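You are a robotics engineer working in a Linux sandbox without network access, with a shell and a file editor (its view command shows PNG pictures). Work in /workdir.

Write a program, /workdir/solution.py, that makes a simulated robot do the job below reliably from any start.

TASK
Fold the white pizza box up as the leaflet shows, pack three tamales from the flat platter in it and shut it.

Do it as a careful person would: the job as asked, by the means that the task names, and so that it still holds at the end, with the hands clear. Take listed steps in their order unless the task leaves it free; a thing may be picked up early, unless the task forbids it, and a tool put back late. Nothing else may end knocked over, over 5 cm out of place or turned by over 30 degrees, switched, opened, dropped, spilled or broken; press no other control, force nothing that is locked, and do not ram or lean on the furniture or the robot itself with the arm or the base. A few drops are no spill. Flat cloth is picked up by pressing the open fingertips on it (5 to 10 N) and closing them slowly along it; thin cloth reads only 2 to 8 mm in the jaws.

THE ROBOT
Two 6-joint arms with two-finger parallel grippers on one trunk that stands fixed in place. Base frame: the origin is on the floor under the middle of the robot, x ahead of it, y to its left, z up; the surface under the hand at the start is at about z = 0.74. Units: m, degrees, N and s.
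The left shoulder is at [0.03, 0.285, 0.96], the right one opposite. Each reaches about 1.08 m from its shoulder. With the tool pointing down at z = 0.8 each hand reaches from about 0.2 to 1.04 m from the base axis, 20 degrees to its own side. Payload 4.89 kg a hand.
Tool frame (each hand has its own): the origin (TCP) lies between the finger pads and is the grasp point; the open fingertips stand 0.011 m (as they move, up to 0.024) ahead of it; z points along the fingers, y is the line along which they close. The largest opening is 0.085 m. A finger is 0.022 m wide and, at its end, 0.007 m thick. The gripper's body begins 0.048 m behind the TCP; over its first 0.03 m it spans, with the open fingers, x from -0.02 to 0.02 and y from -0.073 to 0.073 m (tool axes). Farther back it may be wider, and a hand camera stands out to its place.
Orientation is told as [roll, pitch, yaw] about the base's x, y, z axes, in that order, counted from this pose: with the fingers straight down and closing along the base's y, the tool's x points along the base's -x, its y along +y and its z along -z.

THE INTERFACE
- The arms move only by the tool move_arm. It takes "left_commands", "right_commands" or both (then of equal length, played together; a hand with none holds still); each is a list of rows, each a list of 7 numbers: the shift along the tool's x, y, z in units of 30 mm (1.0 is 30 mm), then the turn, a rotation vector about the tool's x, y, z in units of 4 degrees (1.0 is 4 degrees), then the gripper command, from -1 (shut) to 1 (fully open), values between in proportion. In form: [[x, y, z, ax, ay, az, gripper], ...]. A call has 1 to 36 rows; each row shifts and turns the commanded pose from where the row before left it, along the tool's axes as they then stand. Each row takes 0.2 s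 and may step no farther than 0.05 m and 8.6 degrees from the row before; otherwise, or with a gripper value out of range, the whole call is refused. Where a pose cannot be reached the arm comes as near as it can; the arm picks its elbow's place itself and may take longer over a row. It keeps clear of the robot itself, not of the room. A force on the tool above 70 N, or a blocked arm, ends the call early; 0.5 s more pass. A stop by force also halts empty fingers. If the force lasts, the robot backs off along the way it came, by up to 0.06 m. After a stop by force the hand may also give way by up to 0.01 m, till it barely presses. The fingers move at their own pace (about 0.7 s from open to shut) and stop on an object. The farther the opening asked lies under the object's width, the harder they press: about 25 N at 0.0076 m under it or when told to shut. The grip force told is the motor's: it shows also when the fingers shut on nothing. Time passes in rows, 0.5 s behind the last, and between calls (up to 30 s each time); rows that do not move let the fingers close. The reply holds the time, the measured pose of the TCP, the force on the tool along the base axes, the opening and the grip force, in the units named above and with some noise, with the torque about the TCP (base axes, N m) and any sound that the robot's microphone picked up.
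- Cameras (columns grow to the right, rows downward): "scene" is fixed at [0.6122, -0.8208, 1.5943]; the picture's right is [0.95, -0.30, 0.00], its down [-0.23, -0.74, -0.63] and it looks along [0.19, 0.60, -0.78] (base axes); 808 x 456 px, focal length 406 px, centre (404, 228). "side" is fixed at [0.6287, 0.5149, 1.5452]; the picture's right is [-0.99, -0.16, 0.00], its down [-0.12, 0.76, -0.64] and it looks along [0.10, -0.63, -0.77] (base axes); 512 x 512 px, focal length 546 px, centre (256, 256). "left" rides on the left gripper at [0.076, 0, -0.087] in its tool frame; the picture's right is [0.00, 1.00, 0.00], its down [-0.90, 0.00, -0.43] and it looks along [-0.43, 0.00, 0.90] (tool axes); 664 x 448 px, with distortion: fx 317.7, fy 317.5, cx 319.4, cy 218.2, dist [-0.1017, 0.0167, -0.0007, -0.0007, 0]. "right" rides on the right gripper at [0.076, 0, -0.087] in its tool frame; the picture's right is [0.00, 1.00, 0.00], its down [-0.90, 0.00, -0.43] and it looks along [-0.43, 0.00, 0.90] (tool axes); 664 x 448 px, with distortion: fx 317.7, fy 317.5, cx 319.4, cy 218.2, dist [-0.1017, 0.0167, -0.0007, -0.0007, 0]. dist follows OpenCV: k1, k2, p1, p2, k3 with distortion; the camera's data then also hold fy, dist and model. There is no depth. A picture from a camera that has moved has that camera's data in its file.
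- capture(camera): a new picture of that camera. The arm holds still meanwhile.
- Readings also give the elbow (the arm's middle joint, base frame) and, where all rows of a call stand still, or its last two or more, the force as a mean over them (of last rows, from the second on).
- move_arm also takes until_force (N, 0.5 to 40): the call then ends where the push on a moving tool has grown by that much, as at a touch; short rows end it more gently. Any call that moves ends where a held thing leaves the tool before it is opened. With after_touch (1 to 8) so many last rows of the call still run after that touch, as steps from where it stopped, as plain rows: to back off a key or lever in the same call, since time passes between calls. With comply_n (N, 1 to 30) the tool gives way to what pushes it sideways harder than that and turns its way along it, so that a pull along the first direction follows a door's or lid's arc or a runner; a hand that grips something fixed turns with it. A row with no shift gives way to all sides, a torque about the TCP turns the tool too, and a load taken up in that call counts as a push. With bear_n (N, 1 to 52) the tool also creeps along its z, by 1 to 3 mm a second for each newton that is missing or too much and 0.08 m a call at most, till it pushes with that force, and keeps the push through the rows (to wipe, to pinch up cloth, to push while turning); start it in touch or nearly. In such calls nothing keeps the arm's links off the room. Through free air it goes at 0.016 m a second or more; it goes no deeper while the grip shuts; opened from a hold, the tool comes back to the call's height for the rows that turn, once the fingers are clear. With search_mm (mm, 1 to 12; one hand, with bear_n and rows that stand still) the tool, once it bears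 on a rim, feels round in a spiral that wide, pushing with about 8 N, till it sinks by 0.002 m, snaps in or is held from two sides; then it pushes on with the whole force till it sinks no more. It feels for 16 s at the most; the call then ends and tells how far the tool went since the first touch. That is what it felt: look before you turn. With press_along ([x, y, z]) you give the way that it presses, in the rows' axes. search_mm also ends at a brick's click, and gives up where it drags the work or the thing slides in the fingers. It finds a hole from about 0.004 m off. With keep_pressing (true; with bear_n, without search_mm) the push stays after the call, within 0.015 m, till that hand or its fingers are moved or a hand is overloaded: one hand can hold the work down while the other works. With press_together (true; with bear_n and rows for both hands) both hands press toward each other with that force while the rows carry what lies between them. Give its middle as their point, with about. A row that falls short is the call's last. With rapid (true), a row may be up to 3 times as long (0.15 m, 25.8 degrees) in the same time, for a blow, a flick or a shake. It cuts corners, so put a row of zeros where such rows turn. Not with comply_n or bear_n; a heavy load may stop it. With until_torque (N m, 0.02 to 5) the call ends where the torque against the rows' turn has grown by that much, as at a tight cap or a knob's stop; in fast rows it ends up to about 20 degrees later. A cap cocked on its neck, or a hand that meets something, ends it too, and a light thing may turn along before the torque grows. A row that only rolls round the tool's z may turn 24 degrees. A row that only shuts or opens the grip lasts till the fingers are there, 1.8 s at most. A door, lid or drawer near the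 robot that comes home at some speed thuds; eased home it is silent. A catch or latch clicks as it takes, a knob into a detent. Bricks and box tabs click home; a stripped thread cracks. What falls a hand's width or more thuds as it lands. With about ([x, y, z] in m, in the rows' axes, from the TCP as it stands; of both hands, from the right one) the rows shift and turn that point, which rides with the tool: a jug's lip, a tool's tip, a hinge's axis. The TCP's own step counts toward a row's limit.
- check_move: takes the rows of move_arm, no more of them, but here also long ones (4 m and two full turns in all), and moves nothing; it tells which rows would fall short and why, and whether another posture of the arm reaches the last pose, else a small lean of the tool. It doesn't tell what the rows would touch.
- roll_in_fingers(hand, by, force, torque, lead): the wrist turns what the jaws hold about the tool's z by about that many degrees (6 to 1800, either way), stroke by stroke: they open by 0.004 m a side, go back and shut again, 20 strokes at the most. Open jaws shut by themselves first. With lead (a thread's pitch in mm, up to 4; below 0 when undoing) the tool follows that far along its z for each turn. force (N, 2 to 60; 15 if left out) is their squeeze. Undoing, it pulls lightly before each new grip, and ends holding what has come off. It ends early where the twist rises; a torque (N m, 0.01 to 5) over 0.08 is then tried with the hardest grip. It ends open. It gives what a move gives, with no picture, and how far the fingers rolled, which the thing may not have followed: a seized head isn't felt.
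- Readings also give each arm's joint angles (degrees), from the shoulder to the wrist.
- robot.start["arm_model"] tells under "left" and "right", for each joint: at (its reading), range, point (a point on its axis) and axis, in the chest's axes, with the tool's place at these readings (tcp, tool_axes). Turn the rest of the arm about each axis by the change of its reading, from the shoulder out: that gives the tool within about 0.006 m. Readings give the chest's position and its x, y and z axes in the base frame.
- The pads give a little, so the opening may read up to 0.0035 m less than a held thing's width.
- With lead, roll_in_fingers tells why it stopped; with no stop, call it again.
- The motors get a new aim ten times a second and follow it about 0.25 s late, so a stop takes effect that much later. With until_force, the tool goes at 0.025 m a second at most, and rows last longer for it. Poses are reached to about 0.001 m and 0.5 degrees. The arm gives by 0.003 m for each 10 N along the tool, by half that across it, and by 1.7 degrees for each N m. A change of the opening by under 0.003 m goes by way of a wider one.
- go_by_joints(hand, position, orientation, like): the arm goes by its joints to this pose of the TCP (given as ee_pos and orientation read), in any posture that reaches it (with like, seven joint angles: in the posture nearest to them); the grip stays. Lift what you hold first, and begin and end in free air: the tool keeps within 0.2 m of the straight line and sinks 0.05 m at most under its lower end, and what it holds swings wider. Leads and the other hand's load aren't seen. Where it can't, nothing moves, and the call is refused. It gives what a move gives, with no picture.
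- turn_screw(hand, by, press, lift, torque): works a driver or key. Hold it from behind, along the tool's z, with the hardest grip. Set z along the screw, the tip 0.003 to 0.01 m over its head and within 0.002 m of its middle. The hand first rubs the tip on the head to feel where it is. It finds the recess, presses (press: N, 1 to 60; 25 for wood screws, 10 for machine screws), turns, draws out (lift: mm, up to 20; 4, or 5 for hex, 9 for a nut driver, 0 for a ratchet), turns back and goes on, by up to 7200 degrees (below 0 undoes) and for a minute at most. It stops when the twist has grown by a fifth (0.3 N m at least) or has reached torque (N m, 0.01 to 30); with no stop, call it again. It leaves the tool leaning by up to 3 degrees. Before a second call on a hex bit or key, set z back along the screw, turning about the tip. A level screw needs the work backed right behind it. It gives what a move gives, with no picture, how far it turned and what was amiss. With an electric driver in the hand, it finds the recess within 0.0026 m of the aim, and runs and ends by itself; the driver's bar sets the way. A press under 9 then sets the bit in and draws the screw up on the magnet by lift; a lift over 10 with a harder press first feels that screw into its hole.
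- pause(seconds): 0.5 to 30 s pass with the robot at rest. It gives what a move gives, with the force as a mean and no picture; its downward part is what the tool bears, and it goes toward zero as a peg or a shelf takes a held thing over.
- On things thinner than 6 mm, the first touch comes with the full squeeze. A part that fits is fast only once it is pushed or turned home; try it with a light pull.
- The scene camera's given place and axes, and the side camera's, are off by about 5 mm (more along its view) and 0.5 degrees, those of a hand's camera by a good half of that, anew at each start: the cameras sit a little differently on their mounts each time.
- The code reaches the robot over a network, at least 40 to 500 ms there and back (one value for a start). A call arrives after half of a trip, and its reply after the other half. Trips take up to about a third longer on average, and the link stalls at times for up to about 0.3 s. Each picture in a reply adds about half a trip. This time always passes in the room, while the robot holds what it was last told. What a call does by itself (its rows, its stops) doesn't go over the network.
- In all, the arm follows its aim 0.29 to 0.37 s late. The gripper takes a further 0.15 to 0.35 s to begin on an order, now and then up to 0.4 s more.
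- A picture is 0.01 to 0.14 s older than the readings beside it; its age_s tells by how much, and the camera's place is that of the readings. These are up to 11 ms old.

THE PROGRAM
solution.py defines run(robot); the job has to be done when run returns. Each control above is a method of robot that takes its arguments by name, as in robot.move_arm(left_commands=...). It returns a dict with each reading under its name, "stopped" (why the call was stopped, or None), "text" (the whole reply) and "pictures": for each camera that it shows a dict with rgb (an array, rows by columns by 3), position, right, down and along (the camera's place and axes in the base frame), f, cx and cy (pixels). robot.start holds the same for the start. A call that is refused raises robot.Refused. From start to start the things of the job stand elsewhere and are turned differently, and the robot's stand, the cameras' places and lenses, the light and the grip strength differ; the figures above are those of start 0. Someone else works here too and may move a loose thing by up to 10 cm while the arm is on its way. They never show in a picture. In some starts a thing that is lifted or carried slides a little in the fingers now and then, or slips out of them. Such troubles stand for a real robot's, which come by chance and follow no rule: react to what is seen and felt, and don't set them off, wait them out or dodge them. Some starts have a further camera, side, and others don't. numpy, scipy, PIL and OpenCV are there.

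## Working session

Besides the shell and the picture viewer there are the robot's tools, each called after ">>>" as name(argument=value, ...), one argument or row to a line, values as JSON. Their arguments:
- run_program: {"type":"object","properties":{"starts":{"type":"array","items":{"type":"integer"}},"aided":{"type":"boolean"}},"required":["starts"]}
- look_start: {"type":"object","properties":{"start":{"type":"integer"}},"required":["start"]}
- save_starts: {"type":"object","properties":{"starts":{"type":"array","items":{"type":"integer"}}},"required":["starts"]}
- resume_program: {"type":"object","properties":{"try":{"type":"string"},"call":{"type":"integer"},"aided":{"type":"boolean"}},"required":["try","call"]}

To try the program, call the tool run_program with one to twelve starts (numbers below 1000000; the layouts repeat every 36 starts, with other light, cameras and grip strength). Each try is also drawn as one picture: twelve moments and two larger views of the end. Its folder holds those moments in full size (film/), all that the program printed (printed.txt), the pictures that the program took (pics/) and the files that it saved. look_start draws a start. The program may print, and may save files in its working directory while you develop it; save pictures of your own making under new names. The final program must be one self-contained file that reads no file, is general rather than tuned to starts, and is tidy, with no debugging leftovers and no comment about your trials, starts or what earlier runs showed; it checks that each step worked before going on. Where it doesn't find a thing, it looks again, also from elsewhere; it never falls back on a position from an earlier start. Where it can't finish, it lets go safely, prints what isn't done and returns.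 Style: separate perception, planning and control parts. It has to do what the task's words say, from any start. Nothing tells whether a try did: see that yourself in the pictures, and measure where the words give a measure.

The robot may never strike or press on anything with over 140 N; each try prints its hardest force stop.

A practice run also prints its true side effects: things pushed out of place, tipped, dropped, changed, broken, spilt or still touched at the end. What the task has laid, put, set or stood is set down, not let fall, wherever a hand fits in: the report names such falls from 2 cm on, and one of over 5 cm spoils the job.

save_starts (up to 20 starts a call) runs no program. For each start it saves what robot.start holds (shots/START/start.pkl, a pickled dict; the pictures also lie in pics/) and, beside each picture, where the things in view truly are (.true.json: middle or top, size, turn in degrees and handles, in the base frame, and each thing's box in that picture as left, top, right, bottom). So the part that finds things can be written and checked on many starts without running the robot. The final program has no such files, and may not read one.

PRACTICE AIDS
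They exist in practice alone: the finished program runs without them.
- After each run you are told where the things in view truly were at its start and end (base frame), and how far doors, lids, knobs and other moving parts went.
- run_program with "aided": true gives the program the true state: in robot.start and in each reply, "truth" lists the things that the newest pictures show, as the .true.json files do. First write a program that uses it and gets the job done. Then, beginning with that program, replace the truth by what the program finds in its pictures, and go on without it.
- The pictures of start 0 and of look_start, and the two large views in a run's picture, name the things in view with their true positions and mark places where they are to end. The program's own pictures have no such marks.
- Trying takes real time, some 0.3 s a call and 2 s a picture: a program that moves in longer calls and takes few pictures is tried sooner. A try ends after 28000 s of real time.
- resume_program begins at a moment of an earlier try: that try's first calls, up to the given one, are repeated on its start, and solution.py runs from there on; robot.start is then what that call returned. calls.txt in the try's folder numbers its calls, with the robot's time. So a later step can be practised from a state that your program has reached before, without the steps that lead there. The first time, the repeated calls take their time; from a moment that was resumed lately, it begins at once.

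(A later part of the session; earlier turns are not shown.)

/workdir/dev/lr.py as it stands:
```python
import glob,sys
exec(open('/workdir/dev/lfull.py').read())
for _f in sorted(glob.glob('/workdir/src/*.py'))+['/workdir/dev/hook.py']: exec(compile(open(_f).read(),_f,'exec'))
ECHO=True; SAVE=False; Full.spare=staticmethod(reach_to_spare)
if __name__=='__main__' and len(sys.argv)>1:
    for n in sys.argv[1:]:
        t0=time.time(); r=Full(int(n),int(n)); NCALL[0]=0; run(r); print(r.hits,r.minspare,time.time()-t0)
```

```bash
cd /workdir; cat src/d_planning.py src/e_control.py
```

```text
# ======================================================================== planning

ARM_BASES = {"left": np.array([0.06, 0.42, 0.96]), "right": np.array([0.06, -0.42, 0.96])}
HOVER = 80.0
TAMALE_SLOTS = (-43.0, 8.0, 59.0)


def reach_to_spare(hand, pose):
    """How much farther (mm) the arm could stretch at a pose."""
    position, axes, _ = pose
    wrist = position - axes[:, 2] * 0.242 - ARM_BASES[hand]
    plane = np.arctan2(wrist[1], wrist[0]) + np.sign(ARM_BASES[hand][1]) * np.arcsin(0.1333 / np.hypot(*wrist[:2]))
    ahead = np.array([np.cos(plane), np.sin(plane), 0.0])
    link = unit(np.cross(np.cross(UP, ahead), axes[:, 2]))
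    joint = wrist - 0.0997 * link * np.sign(link @ ahead)
    return 1000 * (0.8172 - np.hypot(joint @ ahead, joint[2]))


def reaching_lean(hand, poses_with, leans):
    """The first of the leans with which the hand reaches all its poses."""
    for lean in leans:
        if min(reach_to_spare(hand, pose) for pose in poses_with(lean)) > 8:
            return lean
    raise Trouble(f"out of the {hand} hand's reach")


def overview(number=0, box_y=-0.2):
    """Poses from which the left camera sees the platter and the right one the box; each number gives others."""
    x, y, lean = ((0.72, 0.2, 8), (0.76, 0.08, -8), (0.76, 0.33, -8))[number % 3]
    room = Frame([0, 0, NOMINAL_HEIGHT], 0)
    return {"left": room.hand(1000 * x, 1000 * y, 370, (lean, 0), (-1, 0), MAX_OPENING),
            "right": room.hand(1000 * x, 1000 * min(box_y - 0.05, y - 0.33), 370, (lean, 0), (-1, 0), MAX_OPENING)}


def side_views(frame):
    """Poses from which the two cameras look at the flat blank from opposite ends."""
    room = Frame([0.7, np.clip(frame.point((0, 80, 0))[1], -0.32, 0.0), frame.origin[2]], 0)
    return {hand: room.hand(0, 190 * side, 250, (0, 5 * side), (0, side), MAX_OPENING) for hand, side in zip(HANDS, (1, -1))}


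def way_out(hand, pose):
    """Back along the fingers, then out to the hand's own side and up."""
    position, axes, opening = pose
    side = np.sign(ARM_BASES[hand][1])
    way = [pose]
    if position[2] < NOMINAL_HEIGHT + 0.26:
        backed = [(position - axes[:, 2] * mm / 1000, axes, opening) for mm in (75, 50, 25)]
        way = [next((pose for pose in backed if reach_to_spare(hand, pose) > 3), pose)]
        way.append((way[0][0] + (-0.05, 0.08 * side, 0.06), axes, opening))
    y = way[-1][0][1]
    return way + [(np.array([0.66, np.clip(y, 0.15, 0.45) if side > 0 else np.clip(y, -0.65, -0.3), 1.08]), axes, opening)]


def work_place(frame, edge, platter, is_locked):
    """Where the box is folded: square to the table, its near side over the edge, in both hands' reach."""
    near = Plan(frame).near
    areas = [(-120, 120, -140, 400), (-165, 165, 140, 330)] if is_locked else \
            [(-110, 110, -240, 400), (-165, 165, -180, 330), (35 * near - 40, 35 * near + 40, -300, 0)]
    for y in np.arange(-0.235 if near < 0 else -0.08 if is_locked else -0.165, -0.3, -0.005):
        place = Frame([edge + 0.1, y, frame.origin[2]], 90 + 90 * near)
        u, v, _ = place.local(platter).T
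        if not any(np.any((u0 < u) & (u < u1) & (v0 < v) & (v < v1)) for u0, u1, v0, v1 in areas):
            break
    return place


def next_stop(frame, goal, platter):
    """Where to slide the box next: to the goal or, if it would brush the platter, away from that first."""
    def brushed(stop):
        frames = [a.toward(b, t) for a, b in ((frame, stop), (stop, goal)) for t in np.linspace(0.1, 1, 10)]
        return sum(np.sum(BLANK.panel_at(f.local(platter)[:, :2] * 0.97) >= 0) for f in frames)

    stops = [Frame(frame.origin + (dx, dy, 0), frame.yaw) for dx, dy in ((0, -0.03), (-0.03, -0.03), (0, -0.06))]
    best = min(stops, key=brushed)
    return best if brushed(best) + 10 < brushed(frame.toward(goal, 0.5)) else goal


class Plan:
    """The hands' poses for the steps of the job, with the box where it now lies."""

    def __init__(self, frame):
        self.frame = frame
        self.near = 1 if frame.axes[0, 0] < 0 else -1
        self.front_hand, self.lid_hand = HANDS[::self.near]
        self.homeward = (self.near, 0)

    def hand_at(self, end):
        return self.lid_hand if end > 0 else self.front_hand

    def leans(self, hand, lean=(0, 0)):
        toward_base = unit(self.frame.local(ARM_BASES[hand])[:2])
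        return [lean + toward_base * extra for extra in range(0, 31, 3)]

    def holder(self, hand, v, lean, u=0.0, frames=()):
        """Gives the pose of a hand that holds the card down at u, v, for any height of its fingertips."""
        def pose(z, frame=self.frame, tilt=None):
            tilt = chosen if tilt is None else tilt
            spot = (u, v) + np.tan(np.radians(tilt)) * max(0.0, z - CARD)
            return frame.low_hand(*spot, z, tilt, (0, np.sign(lean)))

        chosen = reaching_lean(hand, lambda tilt: [pose(z, f, tilt) for z in (HOVER, -20) for f in (self.frame, *frames)],
                               self.leans(hand, (0, lean)))
        return pose

    def draggers(self, edge, goal):
        """Holders on the floor and on the lid, both well over the table."""
        def across(v):
            return np.clip((self.frame.point((0, v, 0))[0] - edge - 0.06) * 1000, -50, 0) * self.near

        return {hand: self.holder(hand, v, lean, across(v), [goal])
                for hand, v, lean in ((self.front_hand, -30, -24), (self.lid_hand, 205, 15))}

    def ear_way(self, side, end, peak):
        """Round behind an ear, in with it to `peak` degrees, and back out."""
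        def way(lean):
            poses = []
            for angle in [*np.arange(-20, peak - 8, 20), peak, 120, 100, 80, 60]:
                standoff = 1.5 + HALF_FINGER * abs(cosd(angle)) + 9 * abs(sind(angle)) + 18 * (angle < 0)
                spot = ((SIDE_HINGE + 1, EAR_HINGE) + 42 * heading(angle + 90) + standoff * heading(angle)) * (side, end)
                inside = np.clip((angle - 100) / 40, 0, 1)
                tilt = lean - (inside * side * max(0, 10 + side * lean[0]), 0)
                poses.append((*(spot - np.tan(np.radians(tilt)) * 12 * (1 - inside)), 22 - 13 * inside, tilt))
            poses = [(*poses[0][:2], HOVER, poses[0][3]), *poses, (*poses[-1][:2], HOVER, poses[-1][3])]
            return [self.frame.hand(*pose, self.homeward) for pose in poses]

        poses = way(reaching_lean(self.hand_at(end), way, self.leans(self.hand_at(end))))
        return poses[:-5], poses[-5:]

    def roller(self, v, z, lean=0.0, opening=45.0):
        """The front hand with the outside of its inner fingertip at v, z; the other finger backs the wall."""
        spot = (v, z) - (opening / 2 + FINGER_THICK) * heading(lean)
        return self.frame.hand(35 * self.near, *spot, (0, -lean), self.homeward, opening)

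    def front_way(self):
        """Under the lifted front, up with it, and over to roll its inner wall down."""
        def under(angle, radius, lean, opening):
            return self.roller(*((-END_HINGE, 0) + radius * heading(180 - angle)), lean, opening)

        approach = [under(28, FRONT_LENGTH + 28, 20, 0), under(6, FRONT_LENGTH + 12, 40, 0)]
        rise = [under(a, np.interp(a, (45, 89), (92, 100)), np.interp(a, (45, 89), (40, 0)), np.interp(a, (35, 75), (0, 45)))
                for a in (7, *range(12, 85, 6), 89)]
        roll = [self.roller(-93 + (53 - a / 5) * sind(a), 55 + (53 - a / 5) * cosd(a) + 1.5 * sind(a))
                for a in range(10, 91, 10)]
        tuck = [self.roller(v, z) for v, z in ((-58, 50), (-59, 44), (-61, 38), (-63, 30))]
        return approach, rise, [self.roller(-93, 105)], roll + tuck

    def astride_front(self, opening, z, across=35.0, v=-88.2):
        return self.frame.hand(across * self.near, v, z, camera=self.homeward, opening=opening)

    def over_front(self, z, v=-86.0):
        return self.frame.hand(-62 * self.near, v, z, (-5 * self.near, 29), (0, 1))

    def parked(self, hand):
        """Beyond the hand's own end of the box, looking at it."""
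        end = 1 if hand == self.lid_hand else -1
        return self.frame.hand(0, 50 + 290 * end, 150, (0, 10 * end), (0, end))

    def astride_wing(self, angle, opening, back=0.0):
        """The lid hand over the near wing, with the lid raised by `angle` about the floor's edge."""
        lean = 45 - angle
        spot = ((END_HINGE, 1.5) + heading(angle) * (148 + min(1.5, angle / 6)) + heading(angle + 90) * 24
                + heading(90 - lean) * back)
        inward = 4 * cosd(45) / cosd(lean)
        return self.frame.hand((WING_HINGE - 1.6 - back * 0.05) * self.near, *spot, (-inward * self.near, lean), (0, 1), opening)

    def behind(self, v, z):
        return self.frame.hand(0, v, z, (0, 40), (0, 1))

    def on_lid(self, back, lid, radius):
        """The lid hand on the outside of the lid, `radius` from its crease, for these angles of back wall and lid."""
        slope = back + lid
        standoff = 1.5 + HALF_FINGER * abs(sind(slope - 140))
        return self.behind(*((END_HINGE, 1.5) + WALL * heading(back) + radius * heading(slope) + standoff * heading(slope - 90)))

    def backstop(self, gap, z=35.0):
        return self.behind(END_HINGE + 1.5 + HALF_FINGER * cosd(40) + gap, z)

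    def on_flap(self, lid, flap, dv=0.0, dz=0.0):
        """The front hand on the outside of the flap, with the back wall upright."""
        slope = 90 + lid + flap
        spot = ((END_HINGE, WALL + 1.5) + LID_LENGTH * heading(90 + lid) + 24 * heading(slope)
                + 1.5 * heading(slope - 90) - HALF_FINGER * heading(16) + (dv, dz))
        return self.frame.hand(0, *spot, (0, -16), (0, -1))

    def slot(self, v):
        return Frame(self.frame.point((0, v, 0)), self.frame.yaw + 90 - 90 * self.near)


class Fold:
    """Poses for lifting a flat panel by its edge and folding it over, while the other hand holds the card down."""

    def __init__(self, plan, panel):
        self.frame = plan.frame
        if panel in ("front", "flap"):
            end = 1 if panel == "flap" else -1
            self.crease, self.width, v, lean = (FLAP_HINGE, FLAP_WIDTH, 215, -28) if end > 0 else (END_HINGE, FRONT_LENGTH, 15, 24)
            self.outward = self.camera = np.array([0, end])
            self.middle = self.along = np.zeros(2)
            self.pusher, self.holding = plan.hand_at(end), plan.hand_at(-end)
        else:
            self.crease, self.width, middle = (SIDE_HINGE, SIDE_WIDTH, 0) if panel[0] == "side" else (WING_HINGE, WING_WIDTH, 238)
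            self.outward, self.camera = np.array([panel[1], 0]), plan.homeward
            self.middle, self.along = np.array([0, middle]), np.array([0, plan.near])
            self.pusher, self.holding = "right", "left"
            v, lean = middle - 35 * plan.near, -28 * plan.near
        self.holder = plan.holder(self.holding, v, lean)

    def pose(self, out, z, along=0.0):
        """The pushing finger with its side `out` mm outside of the crease."""
        spot = self.middle + self.outward * (self.crease + out + HALF_FINGER) + self.along * along
        return self.frame.hand(*spot, z, camera=self.camera)

    def beside(self, z):
        return self.pose(self.width + 7, z)

    def lift_way(self, edge):
        """Press against the cut edge, carry it up by friction, and let it go."""
        is_long = self.width > 100
        radius, top = self.width - (5.5 if is_long else 8), 54 if is_long else 56
        depth = -6 if self.pose(radius - HALF_FINGER, 0)[0][0] < edge - 0.008 else -2
        lift = [self.pose(self.width + 4, depth)]
        lift += [self.pose(radius * cosd(a), depth + radius * sind(a)) for a in np.linspace(0, top, 9)]
        if is_long:
            return lift, [self.pose(self.width - 22, 0.75 * self.width), self.pose(self.width + 12, 60)]
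        return lift, [self.pose(self.width - 12, self.width - 7, 15), self.pose(self.width + 10, 28, 35)]

    def fold_way(self, peak):
        """In under the lifted edge, over to `peak` degrees, and back."""
        height = min(32, self.width - 15)

        def over(angle):
            return self.pose(*((0, 1.5) + (height + 2) * heading(angle) + 1.5 * heading(angle - 90)), 35)

        there = [self.pose(self.width + 10, 28, 35), self.pose(self.width + 6, 3, 35)]
        there += [self.pose(self.width * cosd(a) + 1.5 * sind(a), np.clip(self.width * sind(a) - 15, 3, height), 35)
                  for a in range(20, 91, 10)]
        there += [over(a) for a in np.linspace(90, peak, 8)[1:]]
        back = [over(a) for a in (140, 120, 100, 75) if 0.6 * peak < a < peak]
        return there, back + [self.pose(30, 40, 35), self.pose(40, HOVER, 35)]


class Grip:
    """Poses of the left hand for taking a tamale and laying it down elsewhere, leaning only as reach demands."""

    def __init__(self, tamale, slot):
        toward_base = tamale.local(ARM_BASES["left"])[:2]
        self.tamale = Frame(tamale.origin, tamale.yaw + 180 * (toward_base[0] < 0))
        side = np.sign(toward_base[0] * toward_base[1])
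        leans = sorted(((along, side * across) for along in range(0, 34, 3) for across in range(0, 25, 3)),
                       key=lambda lean: lean[0] + 3 * abs(lean[1]))
        self.lean = reaching_lean("left", lambda lean: [self.taking(z, 0, lean) for z in (10, HOVER)]
                                  + [self.laying(slot, z, 0, lean) for z in (10, HOVER)], leans)

    def taking(self, z, opening, lean=None):
        """The fingers, if shut on the tamale, would reach down to z."""
        return (*self.tamale.low_hand(0, 0, z, lean or self.lean, opening=TAMALE[1])[:2], opening)

    def laying(self, slot, z, opening, lean=None):
        return (*slot.low_hand(0, 0, z, (min(25, (lean or self.lean)[0]), 0), opening=TAMALE[1])[:2], opening)


# ========================================================================= control

def between(start, goal, count):
    """Poses at even steps from one pose to another."""
    swing = Rotation.from_matrix(start[1].T @ goal[1]).as_rotvec()
    return [(start[0] + (goal[0] - start[0]) * t, start[1] @ Rotation.from_rotvec(swing * t).as_matrix(), goal[2])
            for t in np.arange(1, count + 1) / count]


class Arms:
    """Moves both hands through poses given in the base frame."""

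    ROWS_PER_CALL = 36
    STIFFNESS = 1.65  # N per mm

    def __init__(self, robot):
        self.robot = robot
        self.reading = robot.start
        self.aim = {h: (*self.measured(h), self.opening(h)) for h in HANDS}

    def measured(self, hand):
        axes = Rotation.from_euler("xyz", self.reading[hand + "_orientation"], degrees=True)
        return np.array(self.reading[hand + "_ee_pos"]), axes.as_matrix() @ TOOL_DOWN

    def opening(self, hand):
        return 1000 * self.reading[hand + "_opening"]

    def force(self, hand):
        return np.array(self.reading[hand + "_ft_force"])

    def heard(self, sound):
        return sound in str(self.reading.get("heard"))

    def adopt(self, hand):
        """Count further rows from where the hand really is."""
        self.aim[hand] = (*self.measured(hand), self.aim[hand][2])

    def wait(self, seconds):
        self.reading = self.robot.pause(seconds=seconds)

    def raised(self, hand, mm):
        position, axes, opening = self.aim[hand]
        return position + UP * mm / 1000, axes, opening

    def go(self, hand, *poses, exact=False, **options):
        return self.move({hand: list(poses)}, exact=[hand] if exact else [], **options)

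    def travel(self, goals):
        """Both hands go straight through free air, and arrive together."""
        count = max(len(self._subdivide(hand, [goal], 40.0, False)) for hand, goal in goals.items())
        self.move({hand: between(self.aim[hand], goal, count) for hand, goal in goals.items()})

    def press(self, hand, pose_at, force):
        """Comes down on the card, at the poses given for each height, till the hand presses with that force."""
        self.go(hand, pose_at(8), step=20, exact=True)
        self.go(hand, pose_at(CARD - 0.7 * force / self.STIFFNESS), step=2.5)
        self.go(hand, self.raised(hand, -np.clip((force - self.force(hand)[2]) / 2.2, -5, 8)), step=1.5)

    def move(self, ways, step=45.0, exact=(), carrying=False, **options):
        """Play the hands' lists of poses together, in rows of at most `step` mm.

        Long rows end a millimetre or two off, so the hands named in `exact` end with short ones.
        Returns whether a touch asked for with until_force ended the move.
        """
        steps = step if isinstance(step, dict) else dict.fromkeys(ways, step)
        paths = {h: self._subdivide(h, poses, steps[h], h in exact) for h, poses in ways.items()}
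        if self._play(paths, carrying, options):
            return True
        astray = [h for h in ways if h in exact and np.linalg.norm(self.force(h)) < 2.5
                  and np.linalg.norm(self.measured(h)[0] - self.aim[h][0]) > 0.0014]
        if astray:
            goals = {h: self.aim[h] for h in astray}
            self.aim.update({h: (self.measured(h)[0], *goals[h][1:]) for h in astray})
            self._play({h: self._subdivide(h, [goals[h]], 3.0, True) for h in astray}, carrying, {})
        return False

    def _play(self, paths, carrying, options):
        count = max(map(len, paths.values()))
        paths = {h: path + path[-1:] * (count - len(path)) for h, path in paths.items()}
        for first in range(0, count, self.ROWS_PER_CALL):
            part = {h: path[first:first + self.ROWS_PER_CALL] for h, path in paths.items()}
            self.reading = self.robot.move_arm(
                **{h + "_commands": self._rows(h, path) for h, path in part.items()}, **options)
            self.aim.update({h: path[-1] for h, path in part.items()})
            stopped = self.reading["stopped"] or self._fell_short()
            if not stopped:
                continue
            wanted = dict(self.aim)
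            for hand in HANDS:
                self.adopt(hand)
            if "until_force" in options and "as was asked" in stopped:
                return True
            if "left the tool" not in stopped or carrying:
                raise Trouble(stopped)
            row = min(count - 1, first + int(re.search(r"row (\d+)", stopped).group(1)))
            rest = {h: paths[h][row:] if h in paths else [wanted[h]] for h in HANDS}
            return self._play({h: self._subdivide(h, path[:1], 3.0, False) + path[1:] for h, path in rest.items()},
                              carrying, options)
        return False

    def _fell_short(self):
        return next((f"{key}: {text}" for key, text in self.reading.items()
                     if isinstance(text, str) and key != "text" and "short by" in text), None)

    def _subdivide(self, hand, poses, step, exact, step_degrees=8.4):
        path = []
        for start, goal in zip([self.aim[hand], *poses], poses):
            swing = np.degrees(Rotation.from_matrix(start[1].T @ goal[1]).magnitude())
            count = max(0.5, 1000 * np.linalg.norm(goal[0] - start[0]) / step, swing / step_degrees)
            path += between(start, goal, int(np.ceil(count - 1e-6)))
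        if exact:
            position = path[-1][0]
            back = next((p - position for p, _, _ in [self.aim[hand], *path][::-1]
                         if np.linalg.norm(p - position) > 0.001), UP * 0.002)
            back *= min(1.0, 0.004 / np.linalg.norm(back))
            path[-1:] = [(position + back * t, *path[-1][1:]) for t in (1.0, 0.75, 0.5, 0.25, 0.0)]
        return path

    def _rows(self, hand, path):
        position, axes, _ = self.aim[hand]
        rows = []
        for goal, goal_axes, opening in path:
            shift = axes.T @ (goal - position) / 0.03
            swing = Rotation.from_matrix(axes.T @ goal_axes).as_rotvec(degrees=True) / 4
            grip = np.clip(2 * opening / MAX_OPENING - 1, -1, 1)
            rows.append([float(x) for x in (*shift, *swing, grip)])
            position, axes = goal, goal_axes
        return rows
```

```bash
cd /workdir; cat src/f_job.py
```

```text
# ========================================================================= the job

LOCKED = {"front": 90, "top": 92, "inner": 88, ("side", 1): 90, ("side", -1): 90, ("ear", 1, -1): 90, ("ear", -1, -1): 90}
FRONT_ANYHOW = [{"front": a, "top": c, "inner": c} for a in range(0, 93, 4) for c in range(0, 91, 10)]
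LID_ANYHOW = ([{"back": b, "lid": 0} for b in range(0, 70, 3)]
              + [{"back": b, "lid": a} for b in range(40, 91, 10) for a in range(12, 97, 4)])


class Job:
    """The steps of the job.  Each one looks before it acts, checks what it did and can be taken again."""

    ATTEMPTS = 5

    def __init__(self, robot):
        self.robot = robot
        self.arms = Arms(robot)
        self.eyes = Eyes(robot, self.arms)
        self.is_surveyed = self.is_locked = False
        self.carried = None

    @property
    def plan(self):
        return Plan(self.eyes.box.frame)

    def angle(self, name):
        return self.eyes.box.angles[name]

    def steps(self):
        return [
            ("finding the box", self.survey),
            ("folding up the near side", lambda: self.fold(("side", self.plan.near), 161, 81)),
            ("folding up the far side", lambda: self.fold(("side", -self.plan.near), 161, 81)),
            ("folding in the back ears", lambda: self.fold_ears(1)),
            ("folding in the front ears", lambda: self.fold_ears(-1)),
            ("locking the front wall", self.lock_front),
            ("folding up the near wing", lambda: self.fold(("wing", self.plan.near), 165, 90)),
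            ("folding up the far wing", lambda: self.fold(("wing", -self.plan.near), 165, 90)),
            ("folding up the flap", lambda: self.fold("flap", 92, 38)),
            ("packing the first tamale", lambda: self.pack(1)),
            ("packing the second tamale", lambda: self.pack(2)),
            ("packing the third tamale", lambda: self.pack(3)),
            ("shutting the box", self.shut),
        ]

    def do(self):
        """Returns the steps that aren't done."""
        steps = self.steps()
        for number, (words, step) in enumerate(steps):
            if not self.persist(words, step):
                return [words for words, _ in steps[number:]]
        return []

    def persist(self, words, step):
        for attempt in range(self.ATTEMPTS):
            try:
                if attempt:
                    self.let_go()
                    if self.is_surveyed:
                        self.look_over()
                    else:
                        self.arms.travel(overview(attempt))
                elif not self.is_surveyed:
                    self.arms.travel(overview())
                step()
                return True
            except (Trouble, self.robot.Refused) as trouble:
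                print(f"Trouble in {words}: {trouble}")
        return False

    def let_go(self):
        """Lays down what is carried, opens any pinch and takes both hands clear of the table."""
        arms = self.arms
        for hand in HANDS:
            arms.adopt(hand)
        if self.carried and arms.opening("left") > 25:
            grip, self.carried = self.carried, None
            arms.go("left", arms.raised("left", 25), grip.taking(HOVER, 0), step=20)
            self.lower(lambda z: grip.taking(z, 0))
            self.release()
        self.carried = None
        pinching = [hand for hand in HANDS if arms.aim[hand][2] + 1.5 < arms.opening(hand)]
        if pinching:
            arms.move({hand: [(*arms.aim[hand][:2], max(30, arms.opening(hand) + 8))] * 4 for hand in pinching})
        ways = {hand: way_out(hand, arms.aim[hand]) for hand in HANDS}
        arms.move({hand: way[:1] for hand, way in ways.items()}, step=15)
        arms.move({hand: way[1:] for hand, way in ways.items()})

    # ---- looking

    def survey(self):
        """Finds the blank and the table's edge and height, and learns where the cameras sit."""
        arms, eyes = self.arms, self.eyes
        views = eyes.discover()
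        arms.travel(side_views(eyes.box.frame))
        views += eyes.take()
        eyes.calibrate(views)
        plan = self.plan

        def feeler(z):
            return plan.frame.hand(20 * plan.near, 60 * plan.near, z, camera=plan.homeward)

        arms.travel({"left": plan.holder("left", -50 * plan.near, -28 * plan.near)(HOVER), "right": feeler(HOVER)})
        views += eyes.take()
        eyes.calibrate(views)
        arms.go("right", feeler(16), step=20)
        if not arms.go("right", feeler(-15), step=1.2, until_force=4):
            raise Trouble("the table isn't felt")
        height = arms.measured("right")[0][2] - tip_ahead(0) - CARD / 1000
        arms.go("right", feeler(HOVER))
        eyes.calibrate(views + eyes.take(), height)
        self.is_surveyed = True

    def look(self):
        """Finds the box anew from where the hands are; it must lie about where they expect it."""
        before = self.eyes.box.frame
        self.eyes.track(self.eyes.take())
        if not before.is_near(self.eyes.box.frame, 15, 5):
            raise Trouble("the box has moved")

    def look_over(self, first=0):
        """Finds box and platter from above, if need be from elsewhere; returns the views."""
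        eyes = self.eyes
        for number in range(first, first + 3):
            self.arms.travel(overview(number, eyes.box.frame.origin[1]))
            views = eyes.take()
            try:
                eyes.track(views, **({"reach": 240, "swing": 70} if number > first else {}))
            except Trouble:
                continue
            eyes.platter = find_platter(views, eyes.height, eyes.edge)
            return views
        raise Trouble("the box isn't found")

    # ---- placing the box

    def place_box(self):
        """Brings the box to where it is worked on, unless it lies there."""
        eyes = self.eyes
        for _ in range(7):
            goal = work_place(eyes.box.frame, eyes.edge, eyes.platter, self.is_locked)
            if eyes.box.frame.is_near(goal, *((16, 4) if self.is_locked else (11, 3.5))):
                return
            (self.carry_box if self.is_locked else self.drag_box)(next_stop(eyes.box.frame, goal, eyes.platter))
        raise Trouble("the box doesn't come to its place")

    def drag_box(self, goal):
        """Slides the card under two pressing hands; it lags a little behind them."""
        arms, eyes = self.arms, self.eyes
        arms.travel({hand: holder(HOVER) for hand, holder in self.plan.draggers(eyes.edge, goal).items()})
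        self.look()
        start = eyes.box.frame
        end = start.toward(goal, 1.15, 1.25)
        holders = self.plan.draggers(eyes.edge, end)
        count = int(max(np.linalg.norm(start.local(end.origin)) / 8, abs(wrap(end.yaw - start.yaw)) / 2)) + 1
        frames = [start.toward(end, t) for t in np.arange(1, count + 1) / count]
        arms.move({hand: [holder(12)] for hand, holder in holders.items()}, step=20, exact=HANDS)
        arms.move({hand: [holder(-7)] for hand, holder in holders.items()}, step=4)
        eyes.expect(frame=goal)
        arms.move({hand: [holder(-7, frame) for frame in frames + [end]] for hand, holder in holders.items()})
        arms.move({hand: [holder(10, end), holder(HOVER, end)] for hand, holder in holders.items()})
        eyes.track(eyes.take())

    def carry_box(self, goal):
        """Slides the box along by its locked front wall."""
        arms, hand = self.arms, self.plan.front_hand
        arms.travel({hand: self.plan.astride_front(36, HOVER + 20), self.plan.lid_hand: self.plan.parked(self.plan.lid_hand)})
        self.look()
        arms.go(hand, self.plan.astride_front(36, 29), step=20, exact=True)
        self.pinch({hand: (self.plan.astride_front(0, 29), 7, 13)})
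        self.slide_box(goal, 29)

    def slide_box(self, goal, z):
        start, plan = self.eyes.box.frame, Plan(goal)
        self.eyes.expect(frame=goal, unsure=self.eyes.unsure)
        self.arms.move({plan.front_hand: [Plan(start.toward(goal, t)).astride_front(0, z) for t in np.linspace(0.1, 1, 10)],
                        plan.lid_hand: [plan.parked(plan.lid_hand)]}, step=12)
        self.arms.go(plan.front_hand, *[plan.astride_front(36, z)] * 4, plan.astride_front(36, HOVER + 30))
        self.eyes.track(self.eyes.take())

    def pinch(self, grips):
        """Shuts the hands; each must then hold card of about the thickness given."""
        self.arms.move({hand: [pose] * 4 for hand, (pose, _, _) in grips.items()})
        for hand, (_, thinnest, thickest) in grips.items():
            if not thinnest < self.arms.opening(hand) < thickest:
                raise Trouble(f"the {hand} hand holds {self.arms.opening(hand):.0f} mm, which isn't the card")

    # ---- folding

    def lift_edge(self, panel):
        """Holds the card down and lifts a panel's edge till a finger fits under it."""
        arms, fold = self.arms, Fold(self.plan, panel)
        arms.travel({fold.holding: fold.holder(HOVER), fold.pusher: fold.beside(HOVER)})
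        self.look()
        fold = Fold(self.plan, panel)
        is_flat = self.angle(panel) < 9
        arms.move({fold.holding: [fold.holder(12)], fold.pusher: [fold.beside(12 if is_flat else 50)]}, step=20, exact=HANDS)
        arms.press(fold.holding, fold.holder, 26)
        for _ in range(4):
            if self.angle(panel) >= 9:
                return
            fold = Fold(self.plan, panel)
            lift, release = fold.lift_way(self.eyes.edge)
            self.eyes.expect(unsure=[sweep(panel, 0, 60)])
            arms.go(fold.pusher, fold.beside(12), step=25)
            arms.go(fold.pusher, *lift, step=4 if panel == "front" else 3)
            arms.go(fold.pusher, *release, step=25)
            self.look()
        raise Trouble("the edge doesn't lift")

    def fold(self, panel, peak, least):
        """Folds a panel over so far that it springs back to `least` degrees or more."""
        arms = self.arms
        self.place_box()
        for extra in (0, 4, 7):
            if self.angle(panel) >= least:
                return
            self.lift_edge(panel)
            fold = Fold(self.plan, panel)
            there, back = fold.fold_way(peak + extra)
            ears = {name: -15 for name, (parent, *_) in PANELS.items() if parent == panel}
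            self.eyes.expect({panel: least + 4, **ears}, [sweep(panel, 0, 120)])
            arms.go(fold.pusher, *there)
            arms.wait(1 if panel == "flap" else 5 + extra)
            arms.go(fold.pusher, *back)
            arms.go(fold.holding, fold.holder(8), fold.holder(HOVER))
            self.look()
        if self.angle(panel) < least - 4:
            raise Trouble(f"it springs back to {self.angle(panel):.0f} degrees")

    def fold_ears(self, end):
        arms = self.arms
        self.place_box()
        pusher, holding = self.plan.hand_at(end), self.plan.hand_at(-end)
        for peak in (165, 168, 171, None):
            ears = [("ear", side, end) for side in (1, -1) if self.angle(("ear", side, end)) < 77]
            if not ears:
                return
            if peak is None:
                raise Trouble("the ears spring back")
            arms.travel({holding: self.plan.holder(holding, -15 * end, -24 * end)(HOVER),
                         pusher: self.plan.ear_way(ears[0][1], end, peak)[0][0]})
            self.look()
            holder = self.plan.holder(holding, -15 * end, -24 * end)
            arms.press(holding, holder, 14)
            self.eyes.expect(dict.fromkeys(ears, 88), [sweep(ear, -30, 125) for ear in ears])
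            for _, side, _ in ears:
                there, back = self.plan.ear_way(side, end, peak)
                arms.go(pusher, *there, *there[-1:] * 5, step=30)
                arms.go(pusher, *back)
            arms.go(holding, holder(8), holder(HOVER))
            self.look()

    def lock_front(self):
        """Raises the front wall, rolls it over the ears and presses its tabs into their slots."""
        if self.angle("front") < 80:
            self.fold_ears(-1)
            self.lift_edge("front")
            approach, rise, upright, roll = self.plan.front_way()
            self.eyes.expect(unsure=[FRONT_ANYHOW])
            for poses, step in ((approach, 45), (rise, 15), (upright, 2), (roll, 4)):
                self.arms.go(self.plan.front_hand, *poses, step=step)
            self.eyes.expect({**LOCKED, "front": 88, "top": 97, "inner": 45})
            try:
                self.look()
            finally:
                self.eyes.expect(LOCKED, [FRONT_ANYHOW])
            z = self.seat_tabs()
            self.slide_box(work_place(self.eyes.box.frame, self.eyes.edge, self.eyes.platter, True), z)
        if self.angle("front") < 80:
            raise Trouble("the front wall springs open")
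        self.eyes.expect(LOCKED)
        self.eyes.fixed, self.is_locked = set(LOCKED), True

    def seat_tabs(self):
        """Pinches the rolled wall shut and presses it down till it clicks; returns the height of the pinch."""
        arms, plan = self.arms, self.plan
        front, presser = plan.front_hand, plan.lid_hand
        closing = [(opening, z) for opening, z in ((26, 18), (22, 19.5), (18, 21), (14, 22.5), (10, 24), (4, 24)) for _ in "12"]
        for attempt in range(3):
            for _ in range(3):
                arms.go(front, *(plan.astride_front(*grip) for grip in [(36, 24), (34, 19), (30, 17), (30, 17), *closing]), step=4)
                if arms.opening(front) < 12:
                    break
            if arms.opening(front) < 7:
                raise Trouble("the front wall isn't rolled over")
            if attempt == 0:
                arms.go(presser, arms.raised(presser, 25), step=10)
                arms.go(presser, plan.over_front(95, 15))
            arms.go(presser, plan.over_front(80), plan.over_front(68), exact=True)
            clicked = False
            for top, z in ((52, 24), (45, 21), (39, 18), (33, 15)):
                arms.move({presser: [plan.over_front(top)], front: [plan.astride_front(7, z)]}, {presser: 2, front: 1})
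                if clicked:
                    break
                clicked = arms.heard("click")
            arms.go(presser, plan.over_front(68), step=8)
            if clicked:
                break
        arms.go(presser, plan.over_front(90), plan.over_front(110, 40), plan.parked(presser))
        return z + 1

    # ---- packing

    def pack(self, count):
        """Lays tamales in the box till `count` of them lie side by side in it."""
        for _ in range(5):
            free, tamale = self.take_stock(count)
            if tamale is None:
                return
            v = min(free, key=lambda v: abs(v - self.plan.frame.local(tamale.origin)[1]) if self.is_inside(tamale) else v)
            self.lay(self.pick(tamale, v), v)
        raise Trouble("the tamales don't come to lie in their places")

    def is_inside(self, tamale):
        return np.all(np.abs(self.plan.frame.local(tamale.origin)[:2]) < SIDE_HINGE)

    def take_stock(self, count):
        """The free slots and the tamale to take next; None if enough are packed."""
        for number in range(3):
            views = self.look_over(number)
            before = self.eyes.box.frame
            self.place_box()
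            if self.eyes.box.frame is not before:
                views = self.look_over(number)
            free, others = list(TAMALE_SLOTS), []
            for tamale in find_tamales(views, self.eyes.height, self.eyes.edge):
                u, v, _ = self.plan.frame.local(tamale.origin)
                slot = min(TAMALE_SLOTS, key=lambda slot: abs(slot - v))
                if slot in free and abs(u) < 15 and abs(v - slot) < 12 and abs(wrap(2 * (tamale.yaw - self.plan.frame.yaw))) < 24:
                    free.remove(slot)
                else:
                    others.append(tamale)
            if not free or len(TAMALE_SLOTS) - len(free) >= count and not any(map(self.is_inside, others)):
                return free, None
            if others:
                return free, min(others, key=lambda tamale: np.linalg.norm(self.plan.frame.local(tamale.origin)))
        raise Trouble("no tamale is seen")

    def pick(self, tamale, v):
        arms, eyes = self.arms, self.eyes
        opening = 52 if self.is_inside(tamale) else 60
        for _ in range(4):
            grip = Grip(tamale, self.plan.slot(v))
            arms.travel({"left": grip.taking(HOVER, opening), "right": self.plan.parked("right")})
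            seen = find_tamales(eyes.take(["left"]), eyes.height, eyes.edge, tamale.origin)
            if not seen:
                raise Trouble("the tamale isn't seen from near")
            tamale = min(seen, key=lambda other: np.linalg.norm(other.origin - tamale.origin))
            tamale = Frame(tamale.origin, grip.tamale.yaw + wrap(2 * (tamale.yaw - grip.tamale.yaw)) / 2)
            if tamale.is_near(grip.tamale, 10, 8):
                break
        grip = Grip(tamale, self.plan.slot(v))
        arms.go("left", grip.taking(HOVER, opening), grip.taking(55, opening), step=15, exact=True)
        if arms.go("left", grip.taking(10.5, opening), step=4, until_force=6):
            raise Trouble("a finger met something on the way down")
        self.carried = grip
        arms.go("left", *[grip.taking(10.5, 0)] * 4)
        if not 30 < arms.opening("left") < 46:
            raise Trouble("the tamale isn't in the fingers")
        arms.go("left", grip.taking(HOVER, 0), step=15, carrying=True)
        return grip

    def lay(self, grip, v):
        arms = self.arms
        arms.go("left", grip.laying(self.plan.slot(v), HOVER, 0), step=25, carrying=True)
        self.look()
        slot = self.plan.slot(v)
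        arms.go("left", grip.laying(slot, HOVER, 0), grip.laying(slot, HOVER - 10, 0), step=5, exact=True, carrying=True)
        if self.lower(lambda z: grip.laying(slot, z, 0)) > 25:
            raise Trouble("the tamale rests on something")
        self.carried = None
        self.release()

    def lower(self, pose_at):
        """Lowers the tamale till it rests; returns the height at which it does."""
        arms = self.arms
        if not arms.go("left", pose_at(20), step=5, until_force=5, carrying=True):
            arms.go("left", pose_at(-4), step=2, until_force=4, carrying=True)
        return 1000 * (arms.measured("left")[0] - pose_at(0)[0])[2]

    def release(self):
        arms = self.arms
        position, axes, _ = arms.aim["left"]
        arms.go("left", *[(position, axes, arms.opening("left") + 7)] * 4)
        arms.go("left", arms.raised("left", 30), step=6)
        arms.go("left", arms.raised("left", 45))

    # ---- shutting

    def is_shut(self):
        return self.angle("back") > 80 and self.angle("back") + self.angle("lid") > 176

    def shut(self):
        if self.is_shut():
            return
        if self.angle("back") < 80 or self.angle("lid") < 76:
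            self.place_box()
            self.raise_lid()
            self.tuck_flap()
        for _ in range(2):
            self.press_lid()
            if self.is_shut():
                return
            if self.angle("lid") < 76:
                break
        raise Trouble("the lid doesn't stay shut")

    def raise_lid(self):
        """Holds the front wall and, by the near wing, creases the back wall so that a finger gets under the lid."""
        arms, plan = self.arms, self.plan
        front, lid = plan.front_hand, plan.lid_hand
        is_flat = self.angle("back") < 14
        arms.travel({front: plan.astride_front(40, 90, -30),
                     lid: plan.astride_wing(0, 40, 90) if is_flat else plan.behind(380, 260)})
        self.look()
        plan = self.plan
        grips = {front: (plan.astride_front(0, 29, -30), 7, 13)}
        if is_flat:
            grips[lid] = (plan.astride_wing(0, 0), 1.5, 5.5)
        arms.move({hand: [(*pose[:2], 40)] for hand, (pose, _, _) in grips.items()}, step=20, exact=HANDS)
        self.pinch(grips)
        if is_flat:
            self.eyes.expect({"back": 30}, [sweep("back", 0, 70)])
            arms.go(lid, *(plan.astride_wing(a, 0) for a in range(4, 73, 4)), step=12)
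            arms.go(lid, *(plan.astride_wing(a, 0) for a in range(66, 33, -6)), *[plan.astride_wing(34, 40)] * 4,
                    plan.astride_wing(34, 40, 70), step=30)
            self.look()
            if self.angle("back") < 14:
                raise Trouble("the lid falls back flat")
            arms.go(lid, plan.behind(300, 230))

    def tuck_flap(self):
        """Swings the lid over, and bends its flap in behind the front wall while the back wall is backed."""
        arms, plan = self.arms, self.plan
        front, lid = plan.front_hand, plan.lid_hand
        self.eyes.expect(unsure=[LID_ANYHOW])
        arms.go(lid, plan.behind(380, 140), plan.behind(380, 60), plan.behind(335, 30))
        arms.go(lid, *(plan.on_lid(a, 0, 150 + a / 9) for a in range(12, 91, 6)), step=25)
        arms.go(lid, plan.on_lid(90, 5, 160), plan.on_lid(90, 10, 160), step=15)
        arms.go(front, *[plan.astride_front(36, 29, -30)] * 3, plan.astride_front(36, 66, -30, -92),
                plan.astride_front(36, 80, -30, -170), plan.on_flap(58, 50, -70))
        arms.go(lid, *(plan.on_lid(90, a, 160 - a / 2) for a in range(15, 61, 3)), step=15)
        self.eyes.expect({"back": 90, "lid": 60})
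        try:
            self.look()
        finally:
            self.eyes.expect(unsure=[LID_ANYHOW])
        plan = self.plan
        arms.go(front, plan.on_flap(60, 50, -40, 30), plan.on_flap(60, 50, 0, 20), plan.on_flap(60, 50), step=20, exact=True)
        arms.go(front, plan.on_flap(62, 58), step=3)
        arms.go(lid, arms.raised(lid, 25), plan.backstop(40, 110), plan.backstop(30), plan.backstop(0), step=30, exact=True)
        arms.go(front, *(plan.on_flap(np.interp(a, (58, 85, 104), (62, 68, 71)), a, (a - 58) / 11.5)
                         for a in np.linspace(58, 104, 9)[1:]), plan.on_flap(79, 104, 4), step=3)
        if np.linalg.norm(arms.force(front)) > 15:
            raise Trouble("the lid jams")
        arms.go(lid, plan.backstop(30), plan.backstop(30, 100))

    def press_lid(self):
        arms, plan = self.arms, self.plan
        front, lid = plan.front_hand, plan.lid_hand
        self.eyes.expect({"back": 90, "lid": 92, "flap": 88}, [LID_ANYHOW])
        arms.go(lid, plan.on_lid(90, 60, 120), plan.on_lid(90, 76, 120), step=30, exact=True)
        arms.go(lid, plan.on_lid(90, 80, 120), step=2)
        if arms.aim[front][0][2] < self.eyes.height + 0.13:
            arms.go(front, plan.on_flap(79, 104, -15), plan.on_flap(79, 104, -50, 30), step=10)
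        arms.go(lid, plan.on_lid(90, 86, 120), plan.on_lid(90, 92, 120), step=3)
        arms.go(lid, arms.raised(lid, 10), arms.raised(lid, 100), step=20)
        arms.travel({hand: plan.parked(hand) for hand in HANDS})
        arms.wait(3)
        self.look()


def run(robot):
    job = Job(robot)
    undone = job.do()
    try:
        job.let_go()
    except (Trouble, robot.Refused) as trouble:
        print(f"Trouble in taking the hands clear: {trouble}")
    print("Not done: " + "; ".join(undone) if undone else "The box is folded, packed and shut.")
```

```bash
cd /workdir; time python3 dev/lr.py 0 2>&1 | tail -40
```

```text
#288 434s tamales 667,-115,1[0, 0, 0] 641,-64,0[26, 0, 1] 643,-170,180[-24, 0, 1]
#290 438s {'stopped': 'force changed as was asked'}
#290 438s TROUBLE a finger met something on the way down | 669,-110,-179 S+=90 S-=90 E++=90 E+-=90 E-+=90 E--=90 front=90 top=90 inner=90 W+=93 W-=94 flap=45
Trouble in packing the third tamale: a finger met something on the way down
#295 445s look 669,-110,-179 err[0.0, 0.2, -0.1] n357 s0.88 d0.4 E++=97(90) E-+=94(90)
#295 445s == packing the third tamale
#298 446s look 669,-111,-179 err[0.1, 0.3, -0.0] n360 s0.89 d0.4 E++=97(90) E-+=98(90)
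#298 446s tamales 667,-167,0[0, -3, 1] 667,-69,1[0, 5, 0]
#301 448s look 669,-110,-179 err[-0.2, 0.1, 0.1] n226 s0.92 d0.5 E++=97(90)
#301 448s tamales 686,-168,1[-19, -1, 0] 687,-65,1[-20, 1, 0]
#303 451s tamales 668,-64,1[-1, 0, 0] 668,-168,1[-1, -2, 0] 653,-115,1[14, -1, 0]
#305 452s tamales 667,-64,1[0, 0, 0] 666,-169,-0[1, -1, 1] 643,-115,0[24, 0, 1]
#307 455s {'stopped': 'force changed as was asked'}
#307 455s TROUBLE a finger met something on the way down | 669,-110,-179 S+=90 S-=90 E++=90 E+-=90 E-+=90 E--=90 front=90 top=90 inner=90 W+=93 W-=94 flap=45
Trouble in packing the third tamale: a finger met something on the way down
#312 462s look 669,-111,-179 err[0.3, 0.2, 0.1] n362 s0.90 d0.4 E++=103(90)
#312 462s == packing the third tamale
#315 463s look 669,-111,-179 err[0.2, 0.2, 0.1] n363 s0.90 d0.4 E++=107(90)
#315 463s tamales 667,-166,1[-1, -4, 0] 667,-69,1[0, 5, 0]
#318 464s look 669,-110,-179 err[-0.1, 0.0, 0.1] n225 s0.93 d0.5 E++=107(90)
#318 464s tamales 686,-168,1[-19, -2, 0] 689,-65,2[-22, 1, -1]
#320 467s tamales 668,-64,1[-1, 0, 0] 668,-168,1[-1, -2, 0] 654,-115,2[13, -1, -1]
#322 468s tamales 667,-64,1[0, 0, 0] 667,-168,0[0, -2, 1] 643,-115,-0[24, 0, 1]
#324 472s {'stopped': 'force changed as was asked'}
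#324 472s TROUBLE a finger met something on the way down | 669,-110,-179 S+=90 S-=90 E++=90 E+-=90 E-+=90 E--=90 front=90 top=90 inner=90 W+=93 W-=94 flap=45
Trouble in packing the third tamale: a finger met something on the way down
#329 478s look 669,-111,-179 err[0.2, 0.3, -0.0] n361 s0.90 d0.4 E++=103(90) E-+=96(90)
#329 478s == packing the third tamale
#332 479s look 669,-111,-179 err[0.2, 0.3, 0.0] n358 s0.90 d0.4 E++=101(90) E-+=100(90)
#332 479s tamales 667,-165,1[0, -5, 0] 667,-69,0[0, 5, 1]
#335 481s look 669,-110,-179 err[-0.3, 0.2, 0.0] n223 s0.92 d0.5 E++=101(90)
#335 481s tamales 686,-168,2[-19, -1, -1] 689,-65,1[-22, 1, 0]
#337 484s tamales 668,-168,1[-1, -2, 0] 667,-64,1[0, 0, 0] 654,-115,1[13, -1, 0]
#339 485s tamales 666,-64,1[1, 0, 0] 667,-169,0[0, -1, 1] 642,-115,0[25, 0, 1]
#341 488s {'stopped': 'force changed as was asked'}
#341 488s TROUBLE a finger met something on the way down | 669,-110,-179 S+=90 S-=90 E++=90 E+-=90 E-+=90 E--=90 front=90 top=90 inner=90 W+=93 W-=94 flap=45
Trouble in packing the third tamale: a finger met something on the way down
Not done: packing the third tamale; shutting the box
#343 492s END 669,-110,-179 S+=90 S-=90 E++=90 E+-=90 E-+=90 E--=90 front=90 top=90 inner=90 W+=93 W-=94 flap=45
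{('right_backa', 'right back ear0'): np.float64(3.6), ('right_fola', 'right back ear0'): np.float64(2.7), ('right_backa', 'left back ear0'): np.float64(2.6), ('right_linka', 'left back ear0'): np.float64(2.1), ('left_backb', 'right front ear0'): np.float64(3.1), ('left_folb', 'right front ear0'): np.float64(2.3), ('left_backb', 'left front ear0'): np.float64(2.5), ('left_folb', 'left front ear0'): np.float64(2.1), ('left_backb', 'inner wall1'): np.float64(6.7), ('left_backb', 'inner wall0'): np.float64(14.1), ('left_fola', 'wall top0'): np.float64(2.2), ('left_backa', 'inner wall0'): np.float64(3.2), ('left_backa', 'wall top0'): np.float64(1.7)} {'left': np.float64(11.94780475843238), 'right': np.float64(60.511171099891236)} 99.24828481674194
real	1m40.281s
user	1m49.872s
sys	0m1.232s
```

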